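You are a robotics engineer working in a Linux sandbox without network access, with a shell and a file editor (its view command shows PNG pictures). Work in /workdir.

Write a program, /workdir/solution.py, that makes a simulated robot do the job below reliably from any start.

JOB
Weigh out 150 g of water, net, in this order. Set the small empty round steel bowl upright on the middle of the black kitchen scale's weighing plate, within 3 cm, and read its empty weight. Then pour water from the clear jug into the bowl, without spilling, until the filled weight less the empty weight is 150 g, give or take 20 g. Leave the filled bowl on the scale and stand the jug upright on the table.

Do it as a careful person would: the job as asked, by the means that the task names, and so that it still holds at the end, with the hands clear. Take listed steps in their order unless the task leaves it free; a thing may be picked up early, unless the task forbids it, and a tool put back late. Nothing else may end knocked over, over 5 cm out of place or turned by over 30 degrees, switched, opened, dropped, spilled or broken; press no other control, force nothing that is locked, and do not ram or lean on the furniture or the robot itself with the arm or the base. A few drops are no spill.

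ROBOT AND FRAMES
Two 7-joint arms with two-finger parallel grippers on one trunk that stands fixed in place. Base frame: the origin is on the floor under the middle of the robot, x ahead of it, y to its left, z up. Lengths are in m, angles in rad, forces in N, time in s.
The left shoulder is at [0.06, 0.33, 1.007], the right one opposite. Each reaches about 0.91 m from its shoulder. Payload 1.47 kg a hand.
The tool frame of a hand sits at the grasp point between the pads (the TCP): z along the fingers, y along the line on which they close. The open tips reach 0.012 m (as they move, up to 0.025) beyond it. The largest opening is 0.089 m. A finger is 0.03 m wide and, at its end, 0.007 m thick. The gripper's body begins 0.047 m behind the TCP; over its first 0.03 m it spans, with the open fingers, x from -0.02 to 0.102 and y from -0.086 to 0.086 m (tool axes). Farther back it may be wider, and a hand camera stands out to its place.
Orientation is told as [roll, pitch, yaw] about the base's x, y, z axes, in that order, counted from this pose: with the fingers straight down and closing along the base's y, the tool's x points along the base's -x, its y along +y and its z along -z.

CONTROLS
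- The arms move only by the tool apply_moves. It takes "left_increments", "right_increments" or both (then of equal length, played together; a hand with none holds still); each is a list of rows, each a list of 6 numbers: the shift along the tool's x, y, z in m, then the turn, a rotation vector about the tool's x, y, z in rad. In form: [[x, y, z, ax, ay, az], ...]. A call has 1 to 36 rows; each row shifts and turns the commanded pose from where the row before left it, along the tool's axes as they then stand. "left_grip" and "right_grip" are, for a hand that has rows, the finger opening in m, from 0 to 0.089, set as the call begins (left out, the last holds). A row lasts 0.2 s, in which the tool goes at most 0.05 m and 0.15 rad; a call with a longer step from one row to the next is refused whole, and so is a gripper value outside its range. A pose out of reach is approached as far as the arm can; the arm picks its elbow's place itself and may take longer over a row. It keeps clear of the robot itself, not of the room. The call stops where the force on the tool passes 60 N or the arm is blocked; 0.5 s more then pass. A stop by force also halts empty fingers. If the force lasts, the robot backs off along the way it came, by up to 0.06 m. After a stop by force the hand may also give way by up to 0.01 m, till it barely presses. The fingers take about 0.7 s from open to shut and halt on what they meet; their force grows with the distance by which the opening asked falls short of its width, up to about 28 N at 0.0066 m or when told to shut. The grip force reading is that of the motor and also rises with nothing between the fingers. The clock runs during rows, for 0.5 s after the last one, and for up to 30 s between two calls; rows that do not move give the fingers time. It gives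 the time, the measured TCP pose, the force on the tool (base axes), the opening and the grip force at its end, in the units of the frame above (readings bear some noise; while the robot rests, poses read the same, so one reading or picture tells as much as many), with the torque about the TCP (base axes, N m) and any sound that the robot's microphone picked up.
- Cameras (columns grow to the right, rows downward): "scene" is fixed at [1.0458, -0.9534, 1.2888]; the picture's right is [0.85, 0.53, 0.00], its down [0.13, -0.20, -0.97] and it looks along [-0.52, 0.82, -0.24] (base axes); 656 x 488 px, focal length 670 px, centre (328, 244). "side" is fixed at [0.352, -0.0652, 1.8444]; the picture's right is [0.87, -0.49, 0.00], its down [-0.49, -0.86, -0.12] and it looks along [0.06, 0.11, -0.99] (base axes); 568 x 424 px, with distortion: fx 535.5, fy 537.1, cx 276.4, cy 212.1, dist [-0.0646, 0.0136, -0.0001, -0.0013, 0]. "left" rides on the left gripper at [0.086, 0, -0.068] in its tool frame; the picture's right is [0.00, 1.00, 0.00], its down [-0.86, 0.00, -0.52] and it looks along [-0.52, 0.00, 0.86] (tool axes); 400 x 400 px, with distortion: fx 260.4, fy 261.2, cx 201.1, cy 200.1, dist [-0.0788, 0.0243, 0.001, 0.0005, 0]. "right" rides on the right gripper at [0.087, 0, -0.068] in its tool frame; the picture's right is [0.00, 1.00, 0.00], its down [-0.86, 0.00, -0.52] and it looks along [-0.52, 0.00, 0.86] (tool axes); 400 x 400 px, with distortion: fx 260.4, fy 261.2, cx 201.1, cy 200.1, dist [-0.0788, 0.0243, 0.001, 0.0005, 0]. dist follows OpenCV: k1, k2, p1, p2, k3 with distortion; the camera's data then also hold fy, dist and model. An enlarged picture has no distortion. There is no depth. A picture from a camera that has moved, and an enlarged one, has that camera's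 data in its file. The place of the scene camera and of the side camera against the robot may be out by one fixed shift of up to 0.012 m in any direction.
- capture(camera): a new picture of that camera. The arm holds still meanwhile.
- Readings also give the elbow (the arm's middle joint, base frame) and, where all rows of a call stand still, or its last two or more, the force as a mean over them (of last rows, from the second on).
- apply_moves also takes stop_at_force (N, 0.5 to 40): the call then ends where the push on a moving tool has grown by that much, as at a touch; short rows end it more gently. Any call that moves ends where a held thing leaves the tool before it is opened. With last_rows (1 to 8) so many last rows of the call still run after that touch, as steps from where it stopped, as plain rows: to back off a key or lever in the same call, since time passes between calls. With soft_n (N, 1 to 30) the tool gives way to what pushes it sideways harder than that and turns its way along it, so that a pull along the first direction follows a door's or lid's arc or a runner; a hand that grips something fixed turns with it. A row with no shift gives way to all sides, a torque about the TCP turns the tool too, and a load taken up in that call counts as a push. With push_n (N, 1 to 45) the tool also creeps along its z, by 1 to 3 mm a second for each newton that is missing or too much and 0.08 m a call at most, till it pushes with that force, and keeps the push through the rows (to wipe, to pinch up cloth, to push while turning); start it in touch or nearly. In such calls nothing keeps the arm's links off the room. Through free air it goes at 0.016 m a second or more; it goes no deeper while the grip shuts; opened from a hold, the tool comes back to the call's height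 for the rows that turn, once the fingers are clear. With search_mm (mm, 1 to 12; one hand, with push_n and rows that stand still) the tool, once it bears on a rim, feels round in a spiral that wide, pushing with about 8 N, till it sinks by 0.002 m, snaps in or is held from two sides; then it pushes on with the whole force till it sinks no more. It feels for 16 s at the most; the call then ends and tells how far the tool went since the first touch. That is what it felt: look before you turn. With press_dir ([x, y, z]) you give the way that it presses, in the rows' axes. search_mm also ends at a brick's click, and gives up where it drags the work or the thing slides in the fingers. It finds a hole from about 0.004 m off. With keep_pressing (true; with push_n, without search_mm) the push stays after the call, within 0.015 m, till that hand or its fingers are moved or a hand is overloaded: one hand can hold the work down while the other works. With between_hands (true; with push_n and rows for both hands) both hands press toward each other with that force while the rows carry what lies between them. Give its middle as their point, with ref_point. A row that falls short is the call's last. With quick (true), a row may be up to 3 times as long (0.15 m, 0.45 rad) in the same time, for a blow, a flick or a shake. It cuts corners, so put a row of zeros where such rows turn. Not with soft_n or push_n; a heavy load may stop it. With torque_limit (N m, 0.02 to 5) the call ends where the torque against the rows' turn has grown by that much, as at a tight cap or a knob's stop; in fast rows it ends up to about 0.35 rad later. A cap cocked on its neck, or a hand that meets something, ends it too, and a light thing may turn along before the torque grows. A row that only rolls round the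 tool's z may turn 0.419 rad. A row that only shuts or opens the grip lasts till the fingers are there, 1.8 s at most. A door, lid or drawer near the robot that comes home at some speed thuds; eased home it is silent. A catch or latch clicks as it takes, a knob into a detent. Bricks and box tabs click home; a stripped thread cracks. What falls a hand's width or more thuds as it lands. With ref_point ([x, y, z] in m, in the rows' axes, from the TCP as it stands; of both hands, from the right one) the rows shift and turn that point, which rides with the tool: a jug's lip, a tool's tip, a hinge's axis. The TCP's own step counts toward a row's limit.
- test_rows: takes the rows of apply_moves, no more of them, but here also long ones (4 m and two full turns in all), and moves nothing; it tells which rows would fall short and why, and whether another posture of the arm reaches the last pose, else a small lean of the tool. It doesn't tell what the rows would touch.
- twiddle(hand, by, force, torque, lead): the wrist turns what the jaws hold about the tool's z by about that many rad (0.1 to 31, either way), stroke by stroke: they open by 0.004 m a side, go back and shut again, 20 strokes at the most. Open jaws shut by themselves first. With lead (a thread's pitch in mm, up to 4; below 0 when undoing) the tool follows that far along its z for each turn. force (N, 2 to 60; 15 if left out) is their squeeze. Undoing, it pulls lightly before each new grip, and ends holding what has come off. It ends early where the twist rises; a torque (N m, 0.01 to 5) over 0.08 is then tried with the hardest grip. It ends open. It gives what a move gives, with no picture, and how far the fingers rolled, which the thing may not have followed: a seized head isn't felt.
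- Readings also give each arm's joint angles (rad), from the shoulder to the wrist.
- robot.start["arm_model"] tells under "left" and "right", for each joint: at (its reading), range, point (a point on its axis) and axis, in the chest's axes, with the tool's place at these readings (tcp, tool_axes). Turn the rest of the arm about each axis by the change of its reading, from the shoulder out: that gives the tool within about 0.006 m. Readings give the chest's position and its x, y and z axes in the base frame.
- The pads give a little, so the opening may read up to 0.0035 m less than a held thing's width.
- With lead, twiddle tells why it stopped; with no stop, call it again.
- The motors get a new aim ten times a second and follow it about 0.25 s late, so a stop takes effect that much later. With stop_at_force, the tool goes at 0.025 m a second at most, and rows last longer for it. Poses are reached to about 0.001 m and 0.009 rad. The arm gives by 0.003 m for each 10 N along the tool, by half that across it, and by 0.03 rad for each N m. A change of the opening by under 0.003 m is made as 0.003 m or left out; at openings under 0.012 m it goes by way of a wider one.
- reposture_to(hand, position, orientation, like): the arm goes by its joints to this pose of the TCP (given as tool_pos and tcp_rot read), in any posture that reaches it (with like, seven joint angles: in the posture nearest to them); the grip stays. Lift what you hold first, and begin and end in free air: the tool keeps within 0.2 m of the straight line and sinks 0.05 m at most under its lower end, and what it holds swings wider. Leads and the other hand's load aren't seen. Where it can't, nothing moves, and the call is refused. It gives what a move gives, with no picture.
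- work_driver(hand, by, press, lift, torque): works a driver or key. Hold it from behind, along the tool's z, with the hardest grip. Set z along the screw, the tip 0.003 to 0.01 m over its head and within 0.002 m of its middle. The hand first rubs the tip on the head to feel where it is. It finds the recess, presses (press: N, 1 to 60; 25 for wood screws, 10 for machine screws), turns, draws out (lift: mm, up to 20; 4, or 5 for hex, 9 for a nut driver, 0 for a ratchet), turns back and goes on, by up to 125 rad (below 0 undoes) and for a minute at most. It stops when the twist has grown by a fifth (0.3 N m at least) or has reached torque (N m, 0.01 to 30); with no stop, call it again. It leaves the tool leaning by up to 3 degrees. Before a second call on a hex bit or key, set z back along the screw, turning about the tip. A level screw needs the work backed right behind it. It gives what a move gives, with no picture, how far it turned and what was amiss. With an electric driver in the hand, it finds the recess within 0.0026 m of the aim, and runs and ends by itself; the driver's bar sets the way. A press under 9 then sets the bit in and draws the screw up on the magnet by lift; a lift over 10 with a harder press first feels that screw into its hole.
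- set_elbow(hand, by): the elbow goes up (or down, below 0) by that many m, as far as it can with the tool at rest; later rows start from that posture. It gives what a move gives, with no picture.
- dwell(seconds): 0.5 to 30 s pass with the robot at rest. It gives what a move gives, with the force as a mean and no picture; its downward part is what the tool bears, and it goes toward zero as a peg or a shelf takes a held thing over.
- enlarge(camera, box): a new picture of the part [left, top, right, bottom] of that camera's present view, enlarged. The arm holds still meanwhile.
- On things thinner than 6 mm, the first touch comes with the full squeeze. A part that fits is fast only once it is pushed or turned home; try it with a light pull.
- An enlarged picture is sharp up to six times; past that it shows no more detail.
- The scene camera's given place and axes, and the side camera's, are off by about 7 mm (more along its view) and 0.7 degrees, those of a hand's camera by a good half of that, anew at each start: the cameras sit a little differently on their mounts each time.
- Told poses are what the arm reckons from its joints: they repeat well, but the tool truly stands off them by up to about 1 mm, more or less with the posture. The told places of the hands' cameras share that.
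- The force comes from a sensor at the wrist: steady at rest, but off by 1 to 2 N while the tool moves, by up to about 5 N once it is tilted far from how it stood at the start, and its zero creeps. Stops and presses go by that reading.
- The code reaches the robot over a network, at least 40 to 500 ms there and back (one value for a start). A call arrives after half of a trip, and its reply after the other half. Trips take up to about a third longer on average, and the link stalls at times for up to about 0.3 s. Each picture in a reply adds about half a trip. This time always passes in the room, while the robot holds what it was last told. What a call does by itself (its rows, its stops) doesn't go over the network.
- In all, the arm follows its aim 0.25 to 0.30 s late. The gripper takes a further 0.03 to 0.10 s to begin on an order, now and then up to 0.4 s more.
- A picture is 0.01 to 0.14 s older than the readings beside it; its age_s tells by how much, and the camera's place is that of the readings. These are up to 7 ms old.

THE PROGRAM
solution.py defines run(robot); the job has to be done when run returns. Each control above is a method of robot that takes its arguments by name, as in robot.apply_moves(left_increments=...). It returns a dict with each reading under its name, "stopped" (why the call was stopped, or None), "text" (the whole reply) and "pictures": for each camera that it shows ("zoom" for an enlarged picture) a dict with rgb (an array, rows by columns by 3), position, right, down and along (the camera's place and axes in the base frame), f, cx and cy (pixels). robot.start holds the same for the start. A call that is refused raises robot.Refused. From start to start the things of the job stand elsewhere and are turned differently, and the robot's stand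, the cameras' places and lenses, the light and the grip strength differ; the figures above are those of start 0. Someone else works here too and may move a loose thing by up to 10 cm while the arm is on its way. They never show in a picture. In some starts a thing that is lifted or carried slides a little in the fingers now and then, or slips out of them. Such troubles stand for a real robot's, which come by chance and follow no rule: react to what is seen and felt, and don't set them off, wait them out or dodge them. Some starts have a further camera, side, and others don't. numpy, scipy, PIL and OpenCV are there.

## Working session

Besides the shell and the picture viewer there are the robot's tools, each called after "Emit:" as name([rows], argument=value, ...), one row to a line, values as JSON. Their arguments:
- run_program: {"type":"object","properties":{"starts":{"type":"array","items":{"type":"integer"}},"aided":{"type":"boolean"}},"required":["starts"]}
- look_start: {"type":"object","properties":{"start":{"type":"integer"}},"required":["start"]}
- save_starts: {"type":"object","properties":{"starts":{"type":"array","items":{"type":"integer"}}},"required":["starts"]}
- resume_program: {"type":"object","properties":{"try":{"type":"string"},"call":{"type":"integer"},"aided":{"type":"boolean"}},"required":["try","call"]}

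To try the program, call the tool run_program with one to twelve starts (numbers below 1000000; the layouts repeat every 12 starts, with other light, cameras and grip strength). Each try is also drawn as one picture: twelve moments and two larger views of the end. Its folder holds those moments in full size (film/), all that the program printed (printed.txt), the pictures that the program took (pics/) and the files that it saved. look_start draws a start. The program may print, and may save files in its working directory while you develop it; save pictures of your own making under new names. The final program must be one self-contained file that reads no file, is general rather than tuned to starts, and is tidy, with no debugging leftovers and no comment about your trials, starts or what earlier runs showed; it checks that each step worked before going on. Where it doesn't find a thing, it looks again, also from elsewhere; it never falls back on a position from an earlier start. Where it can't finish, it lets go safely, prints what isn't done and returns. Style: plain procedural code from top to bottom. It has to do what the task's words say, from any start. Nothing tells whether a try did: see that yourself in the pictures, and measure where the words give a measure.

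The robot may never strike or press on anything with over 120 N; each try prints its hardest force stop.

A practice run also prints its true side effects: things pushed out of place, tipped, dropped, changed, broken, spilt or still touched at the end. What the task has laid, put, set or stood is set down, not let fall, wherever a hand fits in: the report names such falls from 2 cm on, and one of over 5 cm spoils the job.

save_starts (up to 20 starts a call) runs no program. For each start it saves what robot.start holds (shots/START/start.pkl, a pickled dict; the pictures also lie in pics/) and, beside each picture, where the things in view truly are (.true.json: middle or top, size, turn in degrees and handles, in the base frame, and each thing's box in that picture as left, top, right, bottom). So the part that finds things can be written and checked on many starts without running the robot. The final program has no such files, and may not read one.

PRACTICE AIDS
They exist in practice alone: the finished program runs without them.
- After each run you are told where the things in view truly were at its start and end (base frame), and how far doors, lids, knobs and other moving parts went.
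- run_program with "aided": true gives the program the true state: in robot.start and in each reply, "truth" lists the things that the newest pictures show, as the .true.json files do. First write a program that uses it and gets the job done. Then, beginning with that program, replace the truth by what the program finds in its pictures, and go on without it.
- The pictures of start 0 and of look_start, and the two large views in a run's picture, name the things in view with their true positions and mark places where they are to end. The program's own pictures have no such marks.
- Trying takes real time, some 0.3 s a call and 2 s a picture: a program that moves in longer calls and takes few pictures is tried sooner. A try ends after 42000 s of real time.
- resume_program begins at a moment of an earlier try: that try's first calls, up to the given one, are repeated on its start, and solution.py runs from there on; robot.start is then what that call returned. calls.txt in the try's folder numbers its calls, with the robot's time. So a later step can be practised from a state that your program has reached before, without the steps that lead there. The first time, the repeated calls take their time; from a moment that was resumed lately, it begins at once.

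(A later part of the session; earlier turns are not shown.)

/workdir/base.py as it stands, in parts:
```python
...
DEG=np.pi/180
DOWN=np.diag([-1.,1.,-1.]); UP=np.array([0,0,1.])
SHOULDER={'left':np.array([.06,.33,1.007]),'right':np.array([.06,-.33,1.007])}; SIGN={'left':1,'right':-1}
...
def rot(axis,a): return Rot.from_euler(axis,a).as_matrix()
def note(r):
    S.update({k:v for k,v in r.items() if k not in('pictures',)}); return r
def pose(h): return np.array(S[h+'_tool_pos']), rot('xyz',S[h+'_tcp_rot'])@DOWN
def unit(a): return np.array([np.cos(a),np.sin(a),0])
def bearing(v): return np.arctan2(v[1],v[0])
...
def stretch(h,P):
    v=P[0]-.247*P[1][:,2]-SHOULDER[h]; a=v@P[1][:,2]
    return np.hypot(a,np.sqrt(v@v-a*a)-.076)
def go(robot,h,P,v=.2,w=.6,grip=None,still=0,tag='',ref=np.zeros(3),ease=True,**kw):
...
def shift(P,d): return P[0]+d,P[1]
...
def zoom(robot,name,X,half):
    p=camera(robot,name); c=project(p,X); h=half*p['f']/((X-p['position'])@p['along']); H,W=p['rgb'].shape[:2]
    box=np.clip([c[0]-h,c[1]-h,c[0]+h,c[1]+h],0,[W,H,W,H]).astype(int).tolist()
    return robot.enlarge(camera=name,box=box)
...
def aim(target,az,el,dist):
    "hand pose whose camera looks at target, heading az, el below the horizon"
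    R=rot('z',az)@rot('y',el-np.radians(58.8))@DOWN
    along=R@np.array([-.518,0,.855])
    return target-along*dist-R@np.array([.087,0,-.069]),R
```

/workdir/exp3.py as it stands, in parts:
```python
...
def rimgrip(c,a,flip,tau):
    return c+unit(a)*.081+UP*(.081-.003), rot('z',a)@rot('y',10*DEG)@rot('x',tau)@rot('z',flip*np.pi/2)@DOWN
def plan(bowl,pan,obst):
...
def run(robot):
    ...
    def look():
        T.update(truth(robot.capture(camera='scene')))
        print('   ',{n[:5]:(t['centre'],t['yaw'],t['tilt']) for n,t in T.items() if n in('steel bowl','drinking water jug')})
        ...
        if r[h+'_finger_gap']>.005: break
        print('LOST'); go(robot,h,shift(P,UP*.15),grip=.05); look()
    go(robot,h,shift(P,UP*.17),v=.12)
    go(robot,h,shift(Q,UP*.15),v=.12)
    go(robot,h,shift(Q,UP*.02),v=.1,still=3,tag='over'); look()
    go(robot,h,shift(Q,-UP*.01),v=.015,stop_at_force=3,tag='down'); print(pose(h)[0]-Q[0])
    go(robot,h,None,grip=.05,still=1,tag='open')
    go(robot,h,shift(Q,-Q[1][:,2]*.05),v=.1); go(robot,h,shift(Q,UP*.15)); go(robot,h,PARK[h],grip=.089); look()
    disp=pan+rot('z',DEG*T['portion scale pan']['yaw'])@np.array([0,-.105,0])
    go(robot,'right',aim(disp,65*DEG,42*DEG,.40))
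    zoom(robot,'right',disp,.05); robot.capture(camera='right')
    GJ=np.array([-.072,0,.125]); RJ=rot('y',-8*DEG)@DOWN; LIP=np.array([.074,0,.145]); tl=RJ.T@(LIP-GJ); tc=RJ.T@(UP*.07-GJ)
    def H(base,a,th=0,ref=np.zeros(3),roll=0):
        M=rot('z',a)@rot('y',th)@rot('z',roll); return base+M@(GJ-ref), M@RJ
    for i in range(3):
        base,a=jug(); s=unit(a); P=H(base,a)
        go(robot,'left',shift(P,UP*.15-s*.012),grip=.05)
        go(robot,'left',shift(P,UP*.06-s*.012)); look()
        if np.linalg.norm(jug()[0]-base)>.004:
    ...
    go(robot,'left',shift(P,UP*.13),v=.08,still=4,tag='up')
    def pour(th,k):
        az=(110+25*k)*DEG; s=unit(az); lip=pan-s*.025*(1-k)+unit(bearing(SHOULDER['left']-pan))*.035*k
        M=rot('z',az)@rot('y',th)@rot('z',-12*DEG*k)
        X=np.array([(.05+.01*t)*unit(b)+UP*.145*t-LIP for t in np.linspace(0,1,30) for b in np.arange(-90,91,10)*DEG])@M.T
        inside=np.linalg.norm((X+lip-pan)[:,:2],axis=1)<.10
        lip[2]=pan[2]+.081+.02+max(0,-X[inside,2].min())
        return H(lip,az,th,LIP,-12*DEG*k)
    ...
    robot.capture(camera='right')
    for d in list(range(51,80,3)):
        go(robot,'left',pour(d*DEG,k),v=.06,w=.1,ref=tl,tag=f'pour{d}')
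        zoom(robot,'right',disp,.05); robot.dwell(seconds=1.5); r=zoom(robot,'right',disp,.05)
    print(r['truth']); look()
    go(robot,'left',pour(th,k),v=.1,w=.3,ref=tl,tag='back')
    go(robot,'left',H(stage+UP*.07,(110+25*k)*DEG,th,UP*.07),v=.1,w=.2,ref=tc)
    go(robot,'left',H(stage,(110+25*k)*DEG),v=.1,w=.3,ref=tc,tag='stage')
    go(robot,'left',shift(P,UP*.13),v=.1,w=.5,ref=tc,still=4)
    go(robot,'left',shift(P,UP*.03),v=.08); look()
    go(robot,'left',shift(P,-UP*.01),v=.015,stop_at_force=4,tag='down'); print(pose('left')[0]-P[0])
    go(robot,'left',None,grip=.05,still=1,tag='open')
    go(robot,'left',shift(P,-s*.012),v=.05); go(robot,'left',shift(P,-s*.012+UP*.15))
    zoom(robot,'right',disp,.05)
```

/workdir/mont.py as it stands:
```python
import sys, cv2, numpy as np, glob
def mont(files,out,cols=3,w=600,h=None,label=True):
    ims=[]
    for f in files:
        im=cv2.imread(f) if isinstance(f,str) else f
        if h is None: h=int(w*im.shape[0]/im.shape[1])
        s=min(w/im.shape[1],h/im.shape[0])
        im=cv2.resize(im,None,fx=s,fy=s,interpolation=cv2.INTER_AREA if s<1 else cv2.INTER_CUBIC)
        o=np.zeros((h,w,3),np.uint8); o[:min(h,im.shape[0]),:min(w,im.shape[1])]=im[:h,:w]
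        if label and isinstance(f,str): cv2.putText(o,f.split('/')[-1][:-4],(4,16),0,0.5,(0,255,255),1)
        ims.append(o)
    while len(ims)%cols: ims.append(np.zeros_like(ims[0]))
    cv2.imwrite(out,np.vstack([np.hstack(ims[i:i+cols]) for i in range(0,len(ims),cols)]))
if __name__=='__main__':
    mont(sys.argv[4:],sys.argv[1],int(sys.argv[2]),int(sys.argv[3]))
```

View /workdir/v/a.png

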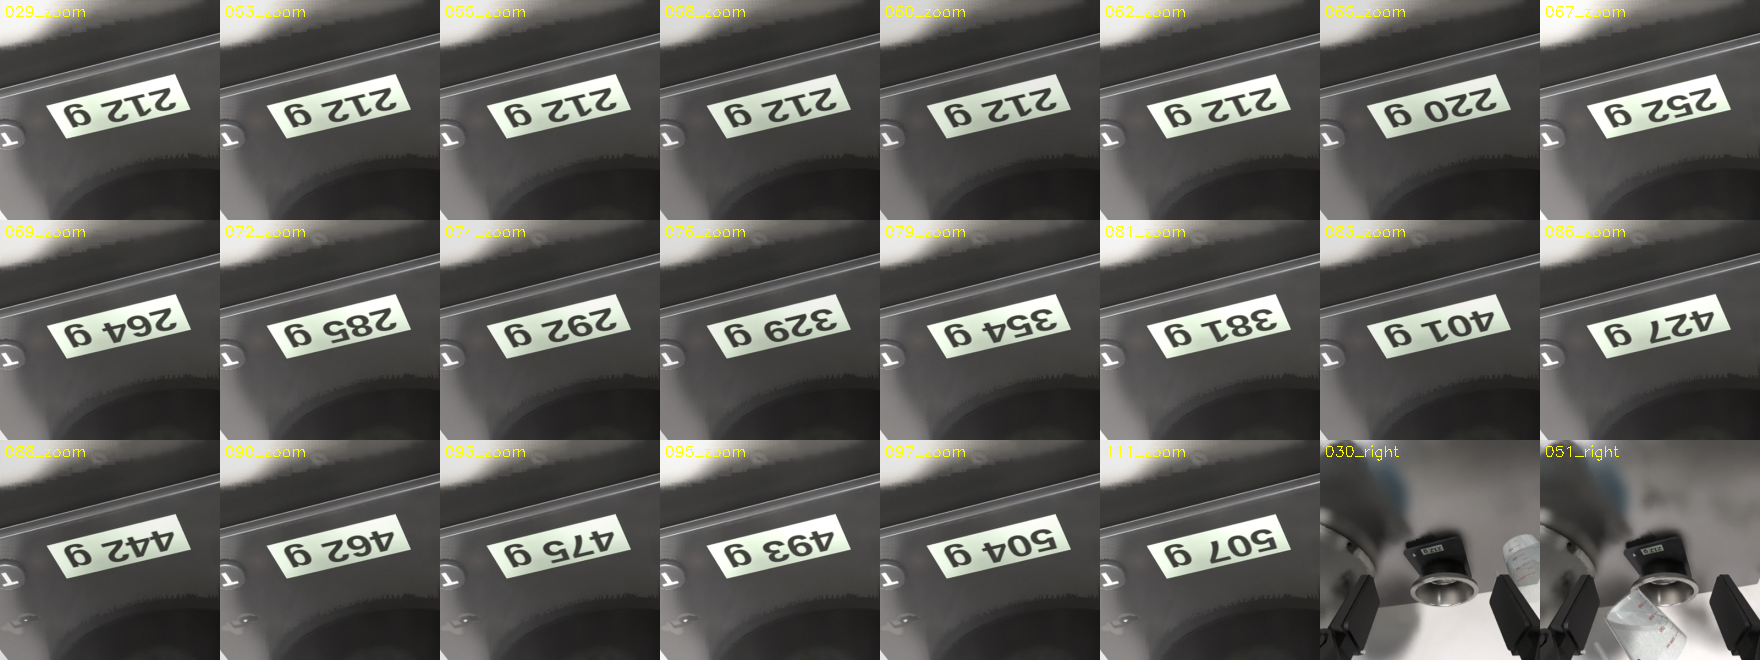

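View /workdir/runs/008_start3/film.png

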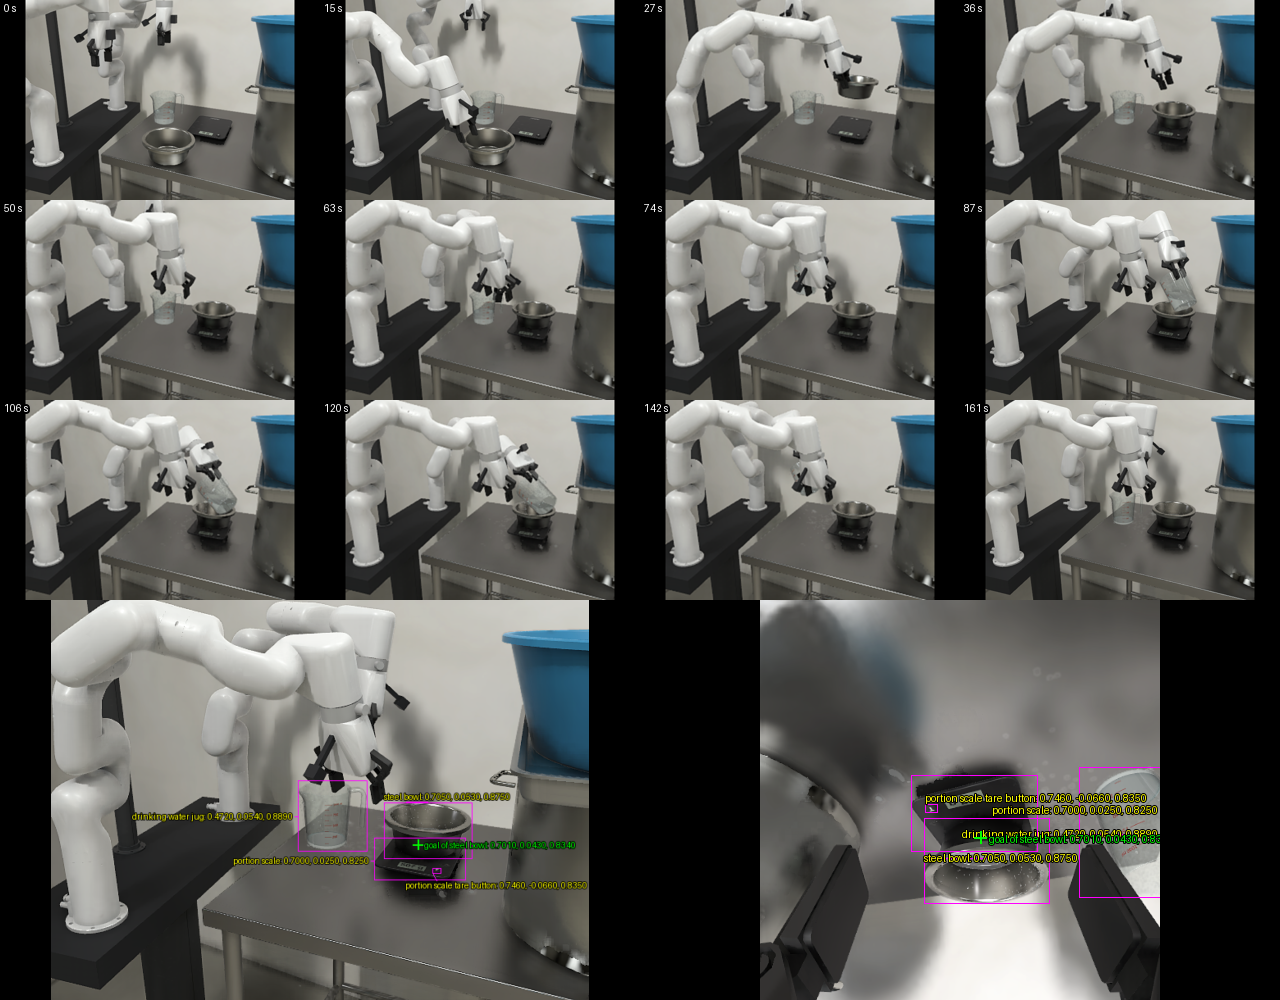

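```bash
cd /workdir; sed -n 40,62p runs/008_start3/calls.txt | tr '\n' ';'; cat > exp4.py <<'E'
def run(robot):
    note(robot.start); note(robot.dwell(seconds=.5))
    r=robot.capture(camera='scene'); pics=dict(r['pictures']); pics.update(robot.capture(camera='right')['pictures'])
    robot.start=dict(S,pictures=pics)
    pan=np.array([0.701, 0.043, 0.834])
    GJ=np.array([-.072,0,.125]); RJ=rot('y',-8*DEG)@DOWN; LIP=np.array([.074,0,.145]); tl=RJ.T@(LIP-GJ); tc=RJ.T@(UP*.07-GJ)
    p,R=pose('left'); lip=p+R@tl; n=unit(225*DEG)
    zoom(robot,'right',pan+UP*.05,.2)
    for d in (3,6,9,12):
        Q=Rot.from_rotvec(n*d*DEG).as_matrix()@R
        go(robot,'left',(lip-Q@tl,Q),w=.1,ref=tl)
        zoom(robot,'right',pan+UP*.12,.1); zoom(robot,'scene',pan+UP*.08,.13); robot.dwell(seconds=3)
    zoom(robot,'right',pan+UP*.05,.2)
E
cat base.py exp4.py > solution.py
```

```text
40 86.8 s capture;41 89.4 s apply_moves;42 89.5 s enlarge;43 91.6 s dwell;44 91.6 s enlarge;45 93.7 s apply_moves;46 93.7 s enlarge;47 95.8 s dwell;48 95.9 s enlarge;49 98.1 s apply_moves;50 98.1 s enlarge;51 100.2 s dwell;52 100.3 s enlarge;53 102.2 s apply_moves;54 102.3 s enlarge;55 104.4 s dwell;56 104.4 s enlarge;57 106.4 s apply_moves;58 106.5 s enlarge;59 108.7 s dwell;60 108.8 s enlarge;61 111.0 s apply_moves;62 111.0 s enlarge;
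```

Emit:
resume_program(try="008_start3", call=53, aided=true)

```text
start 3: the program ran to its end; ended at 128 s after 21 calls; force stops 0; side effects: clean jug tipped; clean jug is still touched; picture: runs/009_start3/film.png
truly, at the start (base frame, m): steel bowl middle [0.581, -0.273, 0.857], turned -166.0 degrees; portion scale pan top [0.701, 0.043, 0.834], turned -6.0 degrees; drinking water jug middle [0.476, 0.057, 0.889], turned 34.0 degrees
truly, at the end (base frame, m): steel bowl middle [0.705, 0.053, 0.875], turned -157.0 degrees; portion scale pan top [0.701, 0.043, 0.834], turned -6.0 degrees; drinking water jug middle [0.724, -0.023, 1.043], turned -80.0 degrees; portion scale middle [0.7, 0.025, 0.825], turned -6.0 degrees; portion scale tare button middle [0.746, -0.066, 0.835], slid to -0.0 (shut 0.0, open 0.002); steel baking pan middle [1.084, -0.153, 1.15], turned -93.0 degrees; plastic basin middle [1.087, -0.124, 1.232], turned -96.0 degrees
truly, parts that move: portion scale tare button slides from 0 (shut) to 2 (open) mm: -0 at the start, -0 to -0 on the way, -0 at the end
 l 105.7 err 0.3 0.1 d 0.525 F [0.2, -0.1, -4.3] T [0.05, 0.19, -0.01] gap 0.0212 q [-0.2, 0.5, 0.8, 1.7, -0.0, 0.2, -0.6] elb [0.23, 0.32, 1.25]  
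 l 111.4 err 0.9 0.1 d 0.513 F [-0.5, 0.0, -3.6] T [0.04, 0.12, 0.03] gap 0.0212 q [-0.2, 0.4, 0.8, 1.7, -0.0, 0.1, -0.6] elb [0.22, 0.33, 1.26]  
 l 117.5 err 1.0 0.4 d 0.501 F [0.5, 0.3, -2.8] T [0.05, 0.22, -0.09] gap 0.0212 q [-0.3, 0.4, 0.9, 1.8, 0.0, 0.0, -0.6] elb [0.22, 0.34, 1.26]  
 l 123.8 err 0.8 0.3 d 0.490 F [0.4, 0.1, -2.5] T [0.06, 0.18, -0.04] gap 0.0212 q [-0.4, 0.5, 1.0, 1.8, 0.0, -0.0, -0.7] elb [0.22, 0.35, 1.26]
```

```bash
cd /workdir; python3 mont.py v/a.png 3 560 $(ls runs/009_start3/pics/*zoom.png | tail -10 | sed -n '1p;2p;3p;6p;7p;10p')
```

```text
(no output)
```

View /workdir/v/a.png

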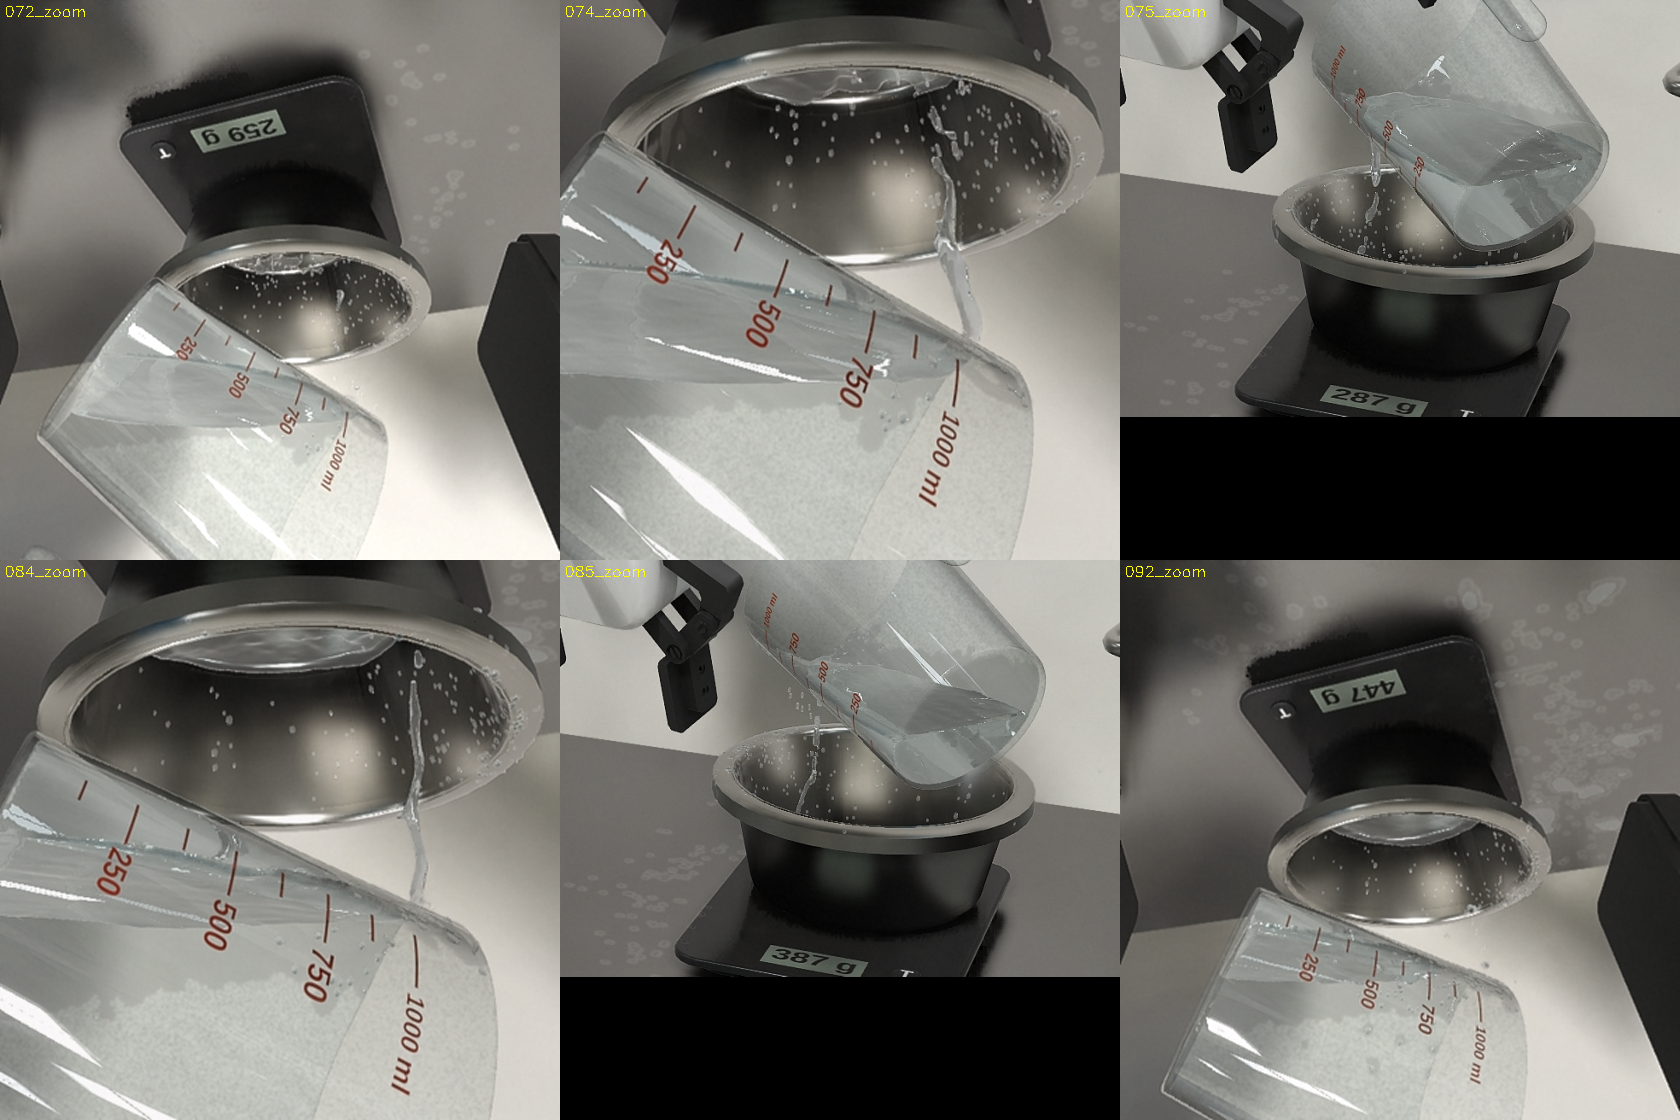

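```bash
cd /workdir
python3 - <<'E'
s=open('exp3.py').read()
a=s.index("    def pour(th,k):"); b=s.index("    go(robot,'left',shift(P,UP*.13),v=.1,w=.5")
s=s[:a]+'''    AZ=118*DEG
    def pour(th):
        for back in np.arange(0,.2,.005):
            s=unit(AZ); lip=pan-s*OFF+unit(bearing(SHOULDER['left']-pan))*back
            M=rot('z',AZ)@rot('y',th)
            X=np.array([(.05+.01*t)*unit(b)+UP*.145*t-LIP for t in np.linspace(0,1,60) for b in np.arange(-90,91,10)*DEG]+[[0,0,0]])@M.T
            inside=np.linalg.norm((X+lip-pan)[:,:2],axis=1)<.092
            lip[2]=pan[2]+.081+CLR-X[inside,2].min(initial=0)
            P=H(lip,AZ,th,LIP)
            if stretch('left',P)<.625: break
        print('back',back,'lip over rim',lip[2]-pan[2]-.081)
        return P
    th=45*DEG
    stage=np.array([.45,.12,z0+.13])
    go(robot,'left',H(stage,AZ),v=.1,w=.5,ref=tc,tag='stage')
    go(robot,'left',H(stage+UP*.07,AZ,th,UP*.07),v=.1,w=.2,ref=tc,tag='pretilt'); look()
    go(robot,'left',pour(th),v=.06,w=.2,ref=tl,tag='at'); look()
    f0=robot.dwell(seconds=2)['left_ft_force'][2]
    for d in list(np.arange(50,85,STEP)):
        r=go(robot,'left',pour(d*DEG),v=.06,w=.1,ref=tl,tag=f'pour{d}',ease=False,still=2)
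        zoom(robot,'right',disp,.05)
        if r['left_ft_force'][2]-f0>1.35: break
    zoom(robot,'right',pan+UP*.08,.15)
    go(robot,'left',pour(th),v=.1,w=.3,ref=tl,tag='back')
    zoom(robot,'right',pan,.25); zoom(robot,'side',pan,.25)
    go(robot,'left',H(stage+UP*.07,AZ,th,UP*.07),v=.1,w=.2,ref=tc)
    go(robot,'left',H(stage,AZ),v=.1,w=.3,ref=tc,tag='stage')
'''+s[b:]+"OFF=.035; CLR=.012; STEP=2\n"
s=s.replace("aim(disp,65*DEG,42*DEG,.40)","aim(disp,bearing(disp-EYE),np.arcsin((EYE-disp)[2]/np.linalg.norm(disp-EYE)),np.linalg.norm(disp-EYE))")+"EYE=np.array([.33,-.38,1.22])\n"
s=s.replace("    disp=pan+rot(","    disp=pan+rot(").replace("    zoom(robot,'right',disp,.05); robot.capture(camera='right')","    zoom(robot,'right',disp,.05); pan[:2]=T['steel bowl']['centre'][:2]")
s=s.replace("rot('y',10*DEG)@rot('x',tau)","rot('y',4*DEG)@rot('x',tau)")
open('exp3.py','w').write(s)
E
cat base.py exp3.py > solution.py
```

```text
(no output)
```

Emit:
run_program(starts=[3,0,11], aided=true)

```text
start 3: the program ran to its end; ended at 131 s after 73 calls; force stops 0; side effects: none; picture: runs/010_start3/film.png
truly, at the start (base frame, m): steel bowl middle [0.581, -0.273, 0.857], turned -166.0 degrees; portion scale pan top [0.701, 0.043, 0.834], turned -6.0 degrees; drinking water jug middle [0.476, 0.057, 0.889], turned 34.0 degrees
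truly, at the end (base frame, m): steel bowl middle [0.706, 0.046, 0.875], turned -169.0 degrees; portion scale pan top [0.701, 0.043, 0.834], turned -6.0 degrees; drinking water jug middle [0.473, 0.054, 0.889], turned 34.0 degrees; portion scale middle [0.7, 0.025, 0.825], turned -6.0 degrees; portion scale tare button middle [0.746, -0.066, 0.835], slid to -0.0 (shut 0.0, open 0.002)
truly, parts that move: portion scale tare button slides from 0 (shut) to 2 (open) mm: -0 at the start, -0 to -0 on the way, -0 at the end
0.0, -4.3] T [0.1, 0.08, -0.01] gap 0.0212 q [0.0, 0.8, 0.7, 1.1, 0.2, 0.6, -0.9] elb [0.3, 0.29, 1.18]  
back 0.0 lip over rim 0.019767209929292
pour64 l 101.4 err 0.6 0.2 d 0.599 F [0.0, 0.1, -3.6] T [0.14, 0.08, 0.02] gap 0.0212 q [-0.0, 0.8, 0.7, 1.2, 0.3, 0.5, -1.0] elb [0.3, 0.3, 1.18]  
back 0.0 lip over rim 0.017795276995214285
pour66 l 102.8 err 0.3 0.3 d 0.592 F [-0.2, 0.1, -3.6] T [0.1, 0.07, 0.01] gap 0.0212 q [-0.1, 0.8, 0.7, 1.2, 0.3, 0.5, -1.0] elb [0.3, 0.31, 1.18]  
back 0.0 lip over rim 0.015816283408811763
pour68 l 104.5 err 0.6 0.5 d 0.585 F [0.3, 0.2, -3.4] T [0.08, 0.09, -0.04] gap 0.0212 q [-0.1, 0.8, 0.8, 1.3, 0.3, 0.4, -1.0] elb [0.3, 0.32, 1.18]  
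back 0.07 lip over rim 0.08406457776921535
back l 107.7 err 1.2 0.3 d 0.622 F [0.3, 0.2, -3.2] T [-0.03, 0.05, -0.03] gap 0.0212 q [0.2, 0.7, 0.5, 1.0, 0.0, 0.9, -0.6] elb [0.28, 0.27, 1.2]  
 l 112.1 err 2.2 0.4 d 0.375 F [0.1, -0.1, -3.1] T [0.03, 0.04, 0.01] gap 0.0212 q [-0.2, -0.5, 0.4, 2.3, 0.8, 1.0, -1.2] elb [-0.03, 0.29, 1.29]  
stage l 115.9 err 1.8 0.1 d 0.559 F [0.3, 0.1, -3.0] T [-0.21, -0.06, 0.01] gap 0.0212 q [-0.1, 0.3, 0.9, 1.5, -0.3, 1.6, -0.3] elb [0.18, 0.31, 1.28]  
 l 121.0 err 0.8 0.6 d 0.559 F [0.2, 0.0, -3.2] T [0.13, -0.15, 0.0] gap 0.0212 q [-0.1, 0.3, 0.6, 1.5, -0.0, 1.5, 1.1] elb [0.18, 0.31, 1.28]  
 l 123.4 err 0.7 0.2 d 0.509 F [0.2, 0.0, -2.9] T [0.12, -0.15, 0.0] gap 0.0212 q [-0.1, 0.3, 0.6, 1.7, -0.0, 1.2, 1.1] elb [0.18, 0.31, 1.28]  
    {'steel': ([0.706, 0.046, 0.875], -169.0, 0), 'drink': ([0.473, 0.054, 0.919], 34.0, 0)}
down l 126.7 err 11.0 0.2 d 0.494 F [-0.1, 0.2, -2.9] T [0.08, -0.14, 0.01] gap 0.0212 q [-0.1, 0.3, 0.6, 1.8, -0.0, 1.2, 1.1] elb [0.19, 0.31, 1.27] stopped in row 13 (left hand): the force on the tool changed by as much as was asked; the commanded pose now lies on the row's line, as far along as the tool got ["stopped in row 13 (left hand): the force on the tool changed by as much as was asked; the commanded pose now lies on the row's line, as far along as the tool got"]
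[6.17452296e-04 2.39867608e-05 1.00000000e-03]
open l 127.8 err F [0.1, -0.1, 0.2] T [0.02, 0.02, 0.0] gap 0.05 q [-0.1, 0.3, 0.6, 1.8, -0.0, 1.2, 1.1] elb [0.19, 0.31, 1.27]  
 l 129.2 err 0.6 0.3 d 0.504 F [-0.2, -0.2, 0.1] T [0.03, -0.02, 0.0] gap 0.05 q [-0.1, 0.3, 0.6, 1.8, -0.1, 1.2, 1.1] elb [0.19, 0.32, 1.27]  
 l 131.0 err 0.8 0.5 d 0.576 F [-0.1, 0.0, 0.7] T [0.01, -0.02, 0.0] gap 0.05 q [-0.1, 0.3, 0.6, 1.4, -0.0, 1.6, 1.1] elb [0.18, 0.31, 1.28]

start 0: the program ran to its end; ended at 147 s after 98 calls; force stops 0; side effects: none; picture: runs/010_start0/film.png
truly, at the start (base frame, m): steel bowl middle [0.562, -0.163, 0.864], turned -88.0 degrees; portion scale pan top [0.582, 0.127, 0.842], turned 5.0 degrees; drinking water jug middle [0.375, 0.116, 0.896], turned -13.0 degrees; portion scale middle [0.583, 0.109, 0.833], turned 5.0 degrees
truly, at the end (base frame, m): steel bowl middle [0.722, 0.126, 0.873], turned -109.0 degrees; portion scale pan top [0.582, 0.127, 0.842], turned 5.0 degrees; drinking water jug middle [0.424, 0.099, 0.896], turned -47.0 degrees; portion scale middle [0.583, 0.109, 0.833], turned 5.0 degrees; portion scale tare button middle [0.646, 0.029, 0.843], slid to -0.0 (shut 0.0, open 0.002)
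truly, parts that move: portion scale tare button slides from 0 (shut) to 2 (open) mm: -0 at the start, -0 to -0 on the way, -0 at the end

pour78 l 116.6 err 0.2 0.1 d 0.419 F [-0.5, 0.0, 0.3] T [0.04, -0.01, 0.05] gap 0.0 q [-0.2, 0.1, 0.5, 2.0, 1.6, 0.7, -2.0] elb [0.14, 0.32, 1.29]  
back 0.0 lip over rim 0.011999999999999969
pour80 l 118.1 err 0.6 0.2 d 0.413 F [-0.3, 0.1, 0.0] T [-0.01, -0.01, 0.02] gap 0.0 q [-0.2, 0.1, 0.5, 2.0, 1.7, 0.7, -2.0] elb [0.14, 0.32, 1.29]  
back 0.0 lip over rim 0.011999999999999969
pour82 l 119.8 err 0.3 0.4 d 0.407 F [-0.4, 0.1, 0.1] T [0.02, -0.01, 0.04] gap 0.0 q [-0.2, 0.1, 0.5, 2.0, 1.7, 0.8, -2.1] elb [0.14, 0.32, 1.29]  
back 0.0 lip over rim 0.011999999999999969
pour84 l 121.6 err 0.8 0.3 d 0.402 F [-0.2, 0.4, 0.0] T [-0.01, 0.0, -0.01] gap 0.0 q [-0.2, 0.1, 0.5, 2.1, 1.8, 0.8, -2.1] elb [0.13, 0.32, 1.3]  
back 0.0 lip over rim 0.04254940991939844
back l 125.3 err 0.6 0.1 d 0.543 F [-0.2, 0.2, 0.0] T [-0.02, -0.02, 0.02] gap 0.0 q [0.2, 0.4, 0.3, 1.5, 0.4, 0.7, -0.9] elb [0.21, 0.28, 1.26]  
 l 129.3 err 0.3 0.2 d 0.381 F [-0.2, 0.1, 0.1] T [0.01, -0.02, 0.0] gap 0.0 q [0.0, -0.5, 0.2, 2.3, 0.7, 1.0, -1.1] elb [-0.03, 0.32, 1.29]  
stage l 133.1 err 1.1 0.3 d 0.563 F [-0.2, -0.1, 0.1] T [0.01, -0.03, 0.0] gap 0.0 q [0.1, 0.2, 0.6, 1.4, -0.2, 1.6, -0.4] elb [0.17, 0.29, 1.28]  
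 l 136.7 err 1.0 0.2 d 0.508 F [-0.2, 0.1, 0.1] T [-0.01, -0.03, 0.0] gap 0.0 q [0.0, -0.1, 0.5, 1.8, 0.1, 1.6, 0.3] elb [0.09, 0.3, 1.3]  
 l 139.2 err 0.4 0.1 d 0.451 F [-1.8, 0.6, 0.6] T [0.0, -0.03, -0.01] gap 0.0 q [0.1, -0.0, 0.5, 2.0, 0.1, 1.3, 0.3] elb [0.1, 0.3, 1.3]  
    {'steel': ([0.722, 0.126, 0.873], -109.0, 10), 'drink': ([0.401, 0.114, 0.896], -26.0, 0)}
down l 142.4 err 15.4 0.2 d 0.432 F [-1.4, 0.8, 1.1] T [-0.05, -0.04, 0.0] gap 0.0 q [0.1, -0.0, 0.5, 2.1, 0.0, 1.2, 0.3] elb [0.1, 0.3, 1.3] stopped in row 12 (left hand): the force on the tool changed by as much as was asked; the commanded pose now lies on the row's line, as far along as the tool got ["stopped in row 12 (left hand): the force on the tool changed by as much as was asked; the commanded pose now lies on the row's line, as far along as the tool got"]
[0.00029683 0.00025983 0.0054    ]
open l 143.6 err F [-0.1, 1.9, 0.7] T [-0.02, -0.04, 0.0] gap 0.0499 q [0.1, -0.0, 0.5, 2.1, 0.1, 1.2, 0.3] elb [0.1, 0.3, 1.3]  
 l 145.0 err 4.8 0.5 d 0.447 F [-2.0, -0.6, 6.8] T [-0.24, -0.04, -0.06] gap 0.0509 q [0.1, 0.0, 0.5, 2.0, 0.0, 1.2, 0.3] elb [0.12, 0.3, 1.3]  
 l 146.8 err 3.8 0.7 d 0.530 F [0.1, -0.1, 0.0] T [0.01, 0.01, 0.0] gap 0.0504 q [0.1, 0.0, 0.5, 1.6, 0.0, 1.6, 0.3] elb [0.11, 0.3, 1.3]

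start 11: the program ran to its end; ended at 122 s after 57 calls; force stops 0; side effects: none; picture: runs/010_start11/film.png
truly, at the start (base frame, m): steel bowl middle [0.649, -0.062, 0.863], turned -119.0 degrees; portion scale pan top [0.643, 0.272, 0.84], turned 6.0 degrees; drinking water jug middle [0.475, 0.151, 0.895], turned 101.0 degrees; portion scale middle [0.645, 0.254, 0.831], turned 6.0 degrees
truly, at the end (base frame, m): steel bowl middle [0.64, 0.288, 0.881], turned -30.0 degrees; portion scale pan top [0.643, 0.272, 0.84], turned 6.0 degrees; drinking water jug middle [0.471, 0.156, 0.895], turned 109.0 degrees; portion scale middle [0.645, 0.254, 0.831], turned 6.0 degrees; portion scale tare button middle [0.709, 0.175, 0.841], slid to -0.0 (shut 0.0, open 0.002)
truly, parts that move: portion scale tare button slides from 0 (shut) to 2 (open) mm: -0 at the start, -0 to -0 on the way, -0 at the end
so far: 97 N', 'stops so far: 1']
back 0.0 lip over rim 0.04254940991939844
back l 97.3 err 0.6 0.4 d 0.559 F [-0.8, 1.9, -5.6] T [-0.22, -0.15, 0.01] gap 0.0216 q [0.4, 0.4, -0.4, 1.4, 0.8, 1.1, -1.3] elb [0.22, 0.28, 1.25]  ['hardest press of base, trunk or arm so far: 97 N', 'stops so far: 1']
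 l 101.5 err 0.7 0.4 d 0.380 F [-1.0, 1.7, -5.4] T [-0.2, -0.12, 0.01] gap 0.0216 q [0.5, -0.5, -0.2, 2.3, 0.4, 0.9, -0.9] elb [-0.01, 0.38, 1.29]  ['hardest press of base, trunk or arm so far: 97 N', 'stops so far: 1']
stage l 105.7 err 1.1 0.4 d 0.562 F [-0.1, -0.4, -4.4] T [-0.21, -0.16, -0.01] gap 0.0216 q [0.6, 0.2, 0.0, 1.5, -0.1, 1.6, -0.5] elb [0.15, 0.27, 1.28]  ['hardest press of base, trunk or arm so far: 97 N', 'stops so far: 1']
 l 113.3 err 0.3 0.2 d 0.455 F [-0.3, 0.4, -4.9] T [0.23, 0.0, 0.0] gap 0.0216 q [0.5, -0.2, -0.2, 2.0, 0.1, 1.3, 2.0] elb [0.05, 0.35, 1.3]  ['hardest press of base, trunk or arm so far: 97 N', 'stops so far: 1']
 l 115.8 err 2.6 0.4 d 0.393 F [-0.7, 1.4, -0.1] T [0.0, -0.07, 0.0] gap 0.0216 q [0.4, -0.2, -0.2, 2.2, 0.1, 1.0, 2.0] elb [0.05, 0.34, 1.3]  ['hardest press of base, trunk or arm so far: 97 N', 'stops so far: 1']
    {'steel': ([0.64, 0.288, 0.881], -30.0, 0), 'drink': ([0.475, 0.158, 0.908], 101.0, 14)}
down l 117.2 err 42.2 0.4 d 0.374 F [-0.2, -0.3, -3.4] T [-0.01, -0.1, 0.02] gap 0.0216 q [0.4, -0.2, -0.2, 2.2, 0.1, 1.0, 2.0] elb [0.06, 0.34, 1.3] stopped in row 3 (left hand): the force on the tool changed by as much as was asked; the commanded pose now lies on the row's line, as far along as the tool got ['hardest press of base, trunk or arm so far: 97 N', 'stops so far: 1', "stopped in row 3 (left hand): the force on the tool changed by as much as was asked; the commanded pose now lies on the row's line, as far along as the tool got"]
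[1.99090248e-04 1.31850210e-06 3.22000000e-02]
open l 118.5 err F [-0.8, 1.9, 0.5] T [-0.03, -0.03, -0.02] gap 0.0504 q [0.4, -0.2, -0.2, 2.2, 0.1, 1.1, 2.0] elb [0.06, 0.34, 1.3]  ['hardest press of base, trunk or arm so far: 97 N', 'stops so far: 1']
 l 120.3 err 0.5 0.4 d 0.374 F [-0.6, 0.5, -0.1] T [-0.07, -0.1, 0.02] gap 0.0504 q [0.4, -0.2, -0.2, 2.3, 0.1, 1.0, 1.9] elb [0.06, 0.34, 1.3]  ['hardest press of base, trunk or arm so far: 97 N', 'stops so far: 1']
 l 122.2 err 1.0 0.4 d 0.465 F [-0.5, 0.3, -0.5] T [-0.06, -0.09, 0.0] gap 0.0504 q [0.4, -0.3, -0.2, 2.0, 0.1, 1.4, 2.0] elb [0.04, 0.35, 1.3]  ['hardest press of base, trunk or arm so far: 97 N', 'stops so far: 1']
```

```bash
cd /workdir; cat > sh.sh <<'E'
#!/bin/bash
sed -E "s/ T \[[^]]*\]//; s/stopped in row ([0-9]+) \((left|right) hand\): the force on the tool changed.*/STOP\1/; s/\['hardest press.*//; s/np.float64//g" $1 | cut -c1-${2:-190}
E
chmod +x sh.sh; ./sh.sh runs/010_start0/printed.txt 170| sed -E 's/ q \[.*elb/ elb/' | head -40; echo ......; ./sh.sh runs/010_start11/printed.txt 330 | sed -n '3p;7,14p;24,45p'
```

```text
 l 3.8 err 0.2 0.2 d 0.528 F [0.0, -0.1, -0.5] gap 0.0888 elb [-0.02, 0.4, 1.29]  
 r 6.6 err 0.7 0.2 d 0.527 F [-0.1, 0.4, -0.3] gap 0.0888 elb [-0.01, -0.43, 1.28]  
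-0.22462226639059324 left 1 -0.3490658503988659 [((-0.08622563275458996), (1.7453292519943295), array([0.07100293, 0.08956284, 0.34307738])), ((-0.03367687851634351), (0.
 l 11.5 err 1.4 0.2 d 0.564 F [-0.1, 0.2, 0.5] gap 0.0499 elb [0.17, 0.23, 1.26]  
 l 13.2 err 0.9 0.2 d 0.514 F [-0.2, -0.2, 0.1] gap 0.0499 elb [0.18, 0.23, 1.26]  
    {'steel': ([0.562, -0.163, 0.864], -88.0, 0), 'drink': ([0.375, 0.116, 0.896], -13.0, 0)}
 l 15.1 err 1.0 0.2 d 0.513 F [-0.2, 0.1, 0.1] gap 0.0499 elb [0.19, 0.21, 1.25]  
shut l 16.3 err F [-0.2, 0.1, 1.0] gap 0.0216 elb [0.19, 0.21, 1.25]  
lift l 18.0 err 6.0 0.5 d 0.526 F [0.0, -0.1, -0.1] gap 0.0 elb [0.18, 0.22, 1.25] stopped in row 6 (left hand): the held thing lef
    {'steel': ([0.567, -0.174, 0.864], -86.0, 0), 'drink': ([0.375, 0.116, 0.896], -13.0, 0)}
LOST
 l 19.8 err 1.1 0.2 d 0.564 F [0.1, 0.1, -0.2] gap 0.0499 elb [0.17, 0.23, 1.26]  
    {'steel': ([0.567, -0.174, 0.864], -86.0, 0), 'drink': ([0.375, 0.116, 0.896], -13.0, 0)}
-0.24379130722702858 left 1 -0.3490658503988659 [((-0.10539467359102532), (1.7453292519943295), array([0.06081989, 0.10099292, 0.34148967])), ((-0.03367687851634351), (0.
 l 21.2 err 0.9 0.3 d 0.574 F [-0.1, -0.3, 0.4] gap 0.0499 elb [0.18, 0.22, 1.26]  
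 l 23.0 err 0.6 0.1 d 0.524 F [-0.2, -0.1, 0.1] gap 0.0499 elb [0.18, 0.22, 1.26]  
    {'steel': ([0.567, -0.174, 0.864], -86.0, 0), 'drink': ([0.375, 0.116, 0.896], -13.0, 0)}
 l 25.0 err 0.3 0.1 d 0.524 F [-0.1, -0.5, 0.1] gap 0.0499 elb [0.2, 0.2, 1.24]  
shut l 26.2 err F [-0.1, 0.0, 0.5] gap 0.0211 elb [0.2, 0.21, 1.24]  
lift l 28.9 err 1.0 0.5 d 0.537 F [0.0, -0.1, -2.1] gap 0.0195 elb [0.19, 0.21, 1.25]  
    {'steel': ([0.572, -0.177, 0.899], -84.0, 8), 'drink': ([0.375, 0.116, 0.896], -13.0, 0)}
 l 31.2 err 0.9 0.3 d 0.583 F [-0.2, 0.3, -2.0] gap 0.0195 elb [0.18, 0.22, 1.26]  
 l 35.2 err 1.5 0.4 d 0.528 F [-0.5, 0.1, -1.6] gap 0.0192 elb [0.16, 0.31, 1.29]  
over l 38.2 err 2.0 0.8 d 0.474 F [0.5, 0.3, 1.6] gap 0.0195 elb [0.18, 0.31, 1.28]  
    {'steel': ([0.584, 0.12, 0.89], -134.0, 8), 'drink': ([0.375, 0.116, 0.896], -13.0, 0)}
down l 39.9 err 28.8 0.9 d 0.466 F [-0.6, 0.2, -0.2] gap 0.0195 elb [0.18, 0.31, 1.28] STOP4
[-0.0001658 -0.0006496  0.0188   ]
open l 40.9 err F [-0.3, 0.1, -0.1] gap 0.0499 elb [0.18, 0.31, 1.28]  
 l 42.3 err 0.8 0.3 d 0.471 F [0.1, 0.0, 0.0] gap 0.0499 elb [0.16, 0.32, 1.29]  
 l 43.9 err 0.7 0.3 d 0.528 F [-0.3, 0.0, 0.0] gap 0.0499 elb [0.16, 0.31, 1.29]  
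 l 47.1 err 1.1 0.2 d 0.528 F [-0.1, 0.1, -0.1] gap 0.0888 elb [-0.03, 0.35, 1.29]  
    {'steel': ([0.583, 0.117, 0.882], -134.0, 0), 'drink': ([0.375, 0.116, 0.896], -13.0, 0)}
 r 56.8 err 0.4 0.2 d 0.445 F [-1.7, 0.5, 0.4] gap 0.0888 elb [-0.06, -0.31, 1.28]  
 l 60.8 err 1.9 0.4 d 0.534 F [-0.3, -0.2, 0.1] gap 0.0499 elb [0.11, 0.3, 1.3]  
 l 62.4 err 0.8 0.2 d 0.480 F [-0.4, -0.2, 0.1] gap 0.0499 elb [0.11, 0.3, 1.3]  
    {'steel': ([0.583, 0.117, 0.882], -134.0, 0), 'drink': ([0.375, 0.116, 0.896], -13.0, 0)}
 l 64.4 err 0.4 0.2 d 0.451 F [-0.3, -0.1, 0.1] gap 0.0499 elb [0.12, 0.3, 1.3]  
 l 65.9 err F [-0.1, -0.1, 0.0] gap 0.0301 elb [0.12, 0.3, 1.3]  
 l 67.9 err 1.4 0.2 d 0.436 F [1.5, -0.9, 0.8] gap 0.0301 elb [0.11, 0.3, 1.3]  
    {'steel': ([0.583, 0.117, 0.882], -134.0, 0), 'drink': ([0.373, 0.117, 0.896], -14.0, 0)}
......
-0.3057352192489975 left -1 0.3490658503988659 [((-0.09800462123372201), (3.490658503988659), array([0.06648275, 0.08938159, 0.41133829])), ((-0.1030108428956157), (5.061454830783556), array([0.07188646, 0.07664287, 0.41562719]))]
 l 14.1 err 0.8 0.3 d 0.520 F [-0.5, 1.0, -0.4] gap 0.05 q [0.8, 0.5, -0.2, 1.7, 0.4, 0.7, -0.8] elb [0.19, 0.2, 1.24]  
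shut l 15.4 err F [-0.4, 1.2, 0.5] gap 0.0216 q [0.9, 0.5, -0.2, 1.7, 0.4, 0.7, -0.8] elb [0.19, 0.2, 1.24]  
lift l 18.0 err 1.0 0.8 d 0.532 F [-0.3, 1.0, -2.3] gap 0.0192 q [0.9, 0.5, -0.3, 1.6, 0.4, 0.8, -0.8] elb [0.18, 0.2, 1.25]  
    {'steel': ([0.652, -0.062, 0.896], -120.0, 11), 'drink': ([0.475, 0.151, 0.895], 101.0, 0)}
 l 20.5 err 0.7 0.1 d 0.578 F [-0.7, 1.0, -2.6] gap 0.0192 q [0.9, 0.4, -0.3, 1.3, 0.3, 1.1, -0.7] elb [0.18, 0.22, 1.26]  
 l 24.3 err 1.7 0.4 d 0.563 F [-0.1, 0.2, -1.7] gap 0.0192 q [0.9, 0.4, -0.7, 1.4, 0.0, 1.1, 0.6] elb [0.18, 0.24, 1.26]  
over l 27.4 err 1.2 0.7 d 0.513 F [0.4, 0.4, 2.1] gap 0.0192 q [0.9, 0.5, -0.7, 1.7, 0.0, 0.8, 0.6] elb [0.19, 0.22, 1.25]  
    {'steel': ([0.645, 0.278, 0.889], -31.0, 9), 'drink': ([0.475, 0.151, 0.895], 101.0, 0)}
 l 58.0 err 0.6 0.3 d 0.405 F [-0.3, 0.3, -0.2] gap 0.0496 q [0.4, -0.3, -0.2, 2.2, 0.1, 1.1, 1.9] elb [0.04, 0.35, 1.3]  
    {'steel': ([0.643, 0.283, 0.881], -31.0, 0), 'drink': ([0.475, 0.151, 0.895], 101.0, 0)}
 l 60.0 err 1.0 0.3 d 0.373 F [-0.3, 0.4, 0.1] gap 0.0496 q [0.4, -0.2, -0.2, 2.3, 0.1, 1.0, 1.9] elb [0.06, 0.34, 1.3]  
 l 61.5 err F [-0.3, 0.3, -0.1] gap 0.0295 q [0.4, -0.2, -0.2, 2.3, 0.1, 1.0, 1.9] elb [0.06, 0.34, 1.3]  
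 l 63.5 err 0.5 0.3 d 0.378 F [-0.6, 1.2, -0.3] gap 0.0295 q [0.4, -0.2, -0.2, 2.3, 0.1, 1.0, 1.9] elb [0.06, 0.34, 1.3]  
    {'steel': ([0.643, 0.283, 0.881], -31.0, 0), 'drink': ([0.476, 0.148, 0.895], 101.0, 0)}
shut l 65.0 err F [-0.6, -0.3, 0.3] gap 0.0211 q [0.4, -0.2, -0.2, 2.3, 0.1, 1.0, 1.9] elb [0.06, 0.34, 1.3]  
lift l 67.6 err 0.5 0.3 d 0.393 F [-0.4, 0.3, -5.0] gap 0.0211 q [0.4, -0.2, -0.2, 2.2, 0.1, 1.0, 2.0] elb [0.06, 0.34, 1.3]  
    {'steel': ([0.643, 0.283, 0.881], -31.0, 0), 'drink': ([0.477, 0.148, 0.923], 101.0, 1)}
up l 71.1 err 0.2 0.3 d 0.455 F [-0.5, 0.4, -5.1] gap 0.0211 q [0.4, -0.2, -0.2, 2.0, 0.1, 1.3, 2.0] elb [0.04, 0.35, 1.3]  
stage l 77.9 err 0.4 0.6 d 0.562 F [-0.1, -0.2, -4.9] gap 0.0216 q [0.6, 0.2, 0.0, 1.4, -0.1, 1.6, -0.5] elb [0.15, 0.27, 1.28]  
pretilt l 83.0 err 1.3 0.5 d 0.380 F [-1.0, 1.9, -5.8] gap 0.0216 q [0.5, -0.5, -0.2, 2.3, 0.4, 0.8, -0.9] elb [-0.01, 0.38, 1.29]  
    {'steel': ([0.643, 0.283, 0.881], -31.0, 0), 'drink': ([0.46, 0.103, 1.028], -63.0, 53)}
back 0.0 lip over rim 0.04254940991939844
at l 88.8 err 0.2 0.3 d 0.559 F [-0.9, 2.0, -5.3] gap 0.0216 q [0.4, 0.4, -0.3, 1.4, 0.8, 1.0, -1.3] elb [0.22, 0.28, 1.25]  
    {'steel': ([0.642, 0.285, 0.881], -30.0, 0), 'drink': ([0.719, 0.141, 0.97], -62.0, 54)}
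back 0.0 lip over rim 0.03607283907363264
pour50 l 93.8 err 0.3 0.2 d 0.543 F [-1.2, 2.0, -6.0] gap 0.0216 q [0.3, 0.4, -0.3, 1.5, 0.9, 1.0, -1.4] elb [0.21, 0.29, 1.26]  
back 0.0 lip over rim 0.03269646888817575
pour52 l 95.5 err 0.8 0.5 d 0.537 F [-0.9, 1.7, -4.1] gap 0.0216 q [0.3, 0.4, -0.3, 1.5, 0.9, 1.0, -1.4] elb [0.21, 0.29, 1.26]  
back 0.0 lip over rim 0.04254940991939844
back l 97.3 err 0.6 0.4 d 0.559 F [-0.8, 1.9, -5.6] gap 0.0216 q [0.4, 0.4, -0.4, 1.4, 0.8, 1.1, -1.3] elb [0.22, 0.28, 1.25]  
```

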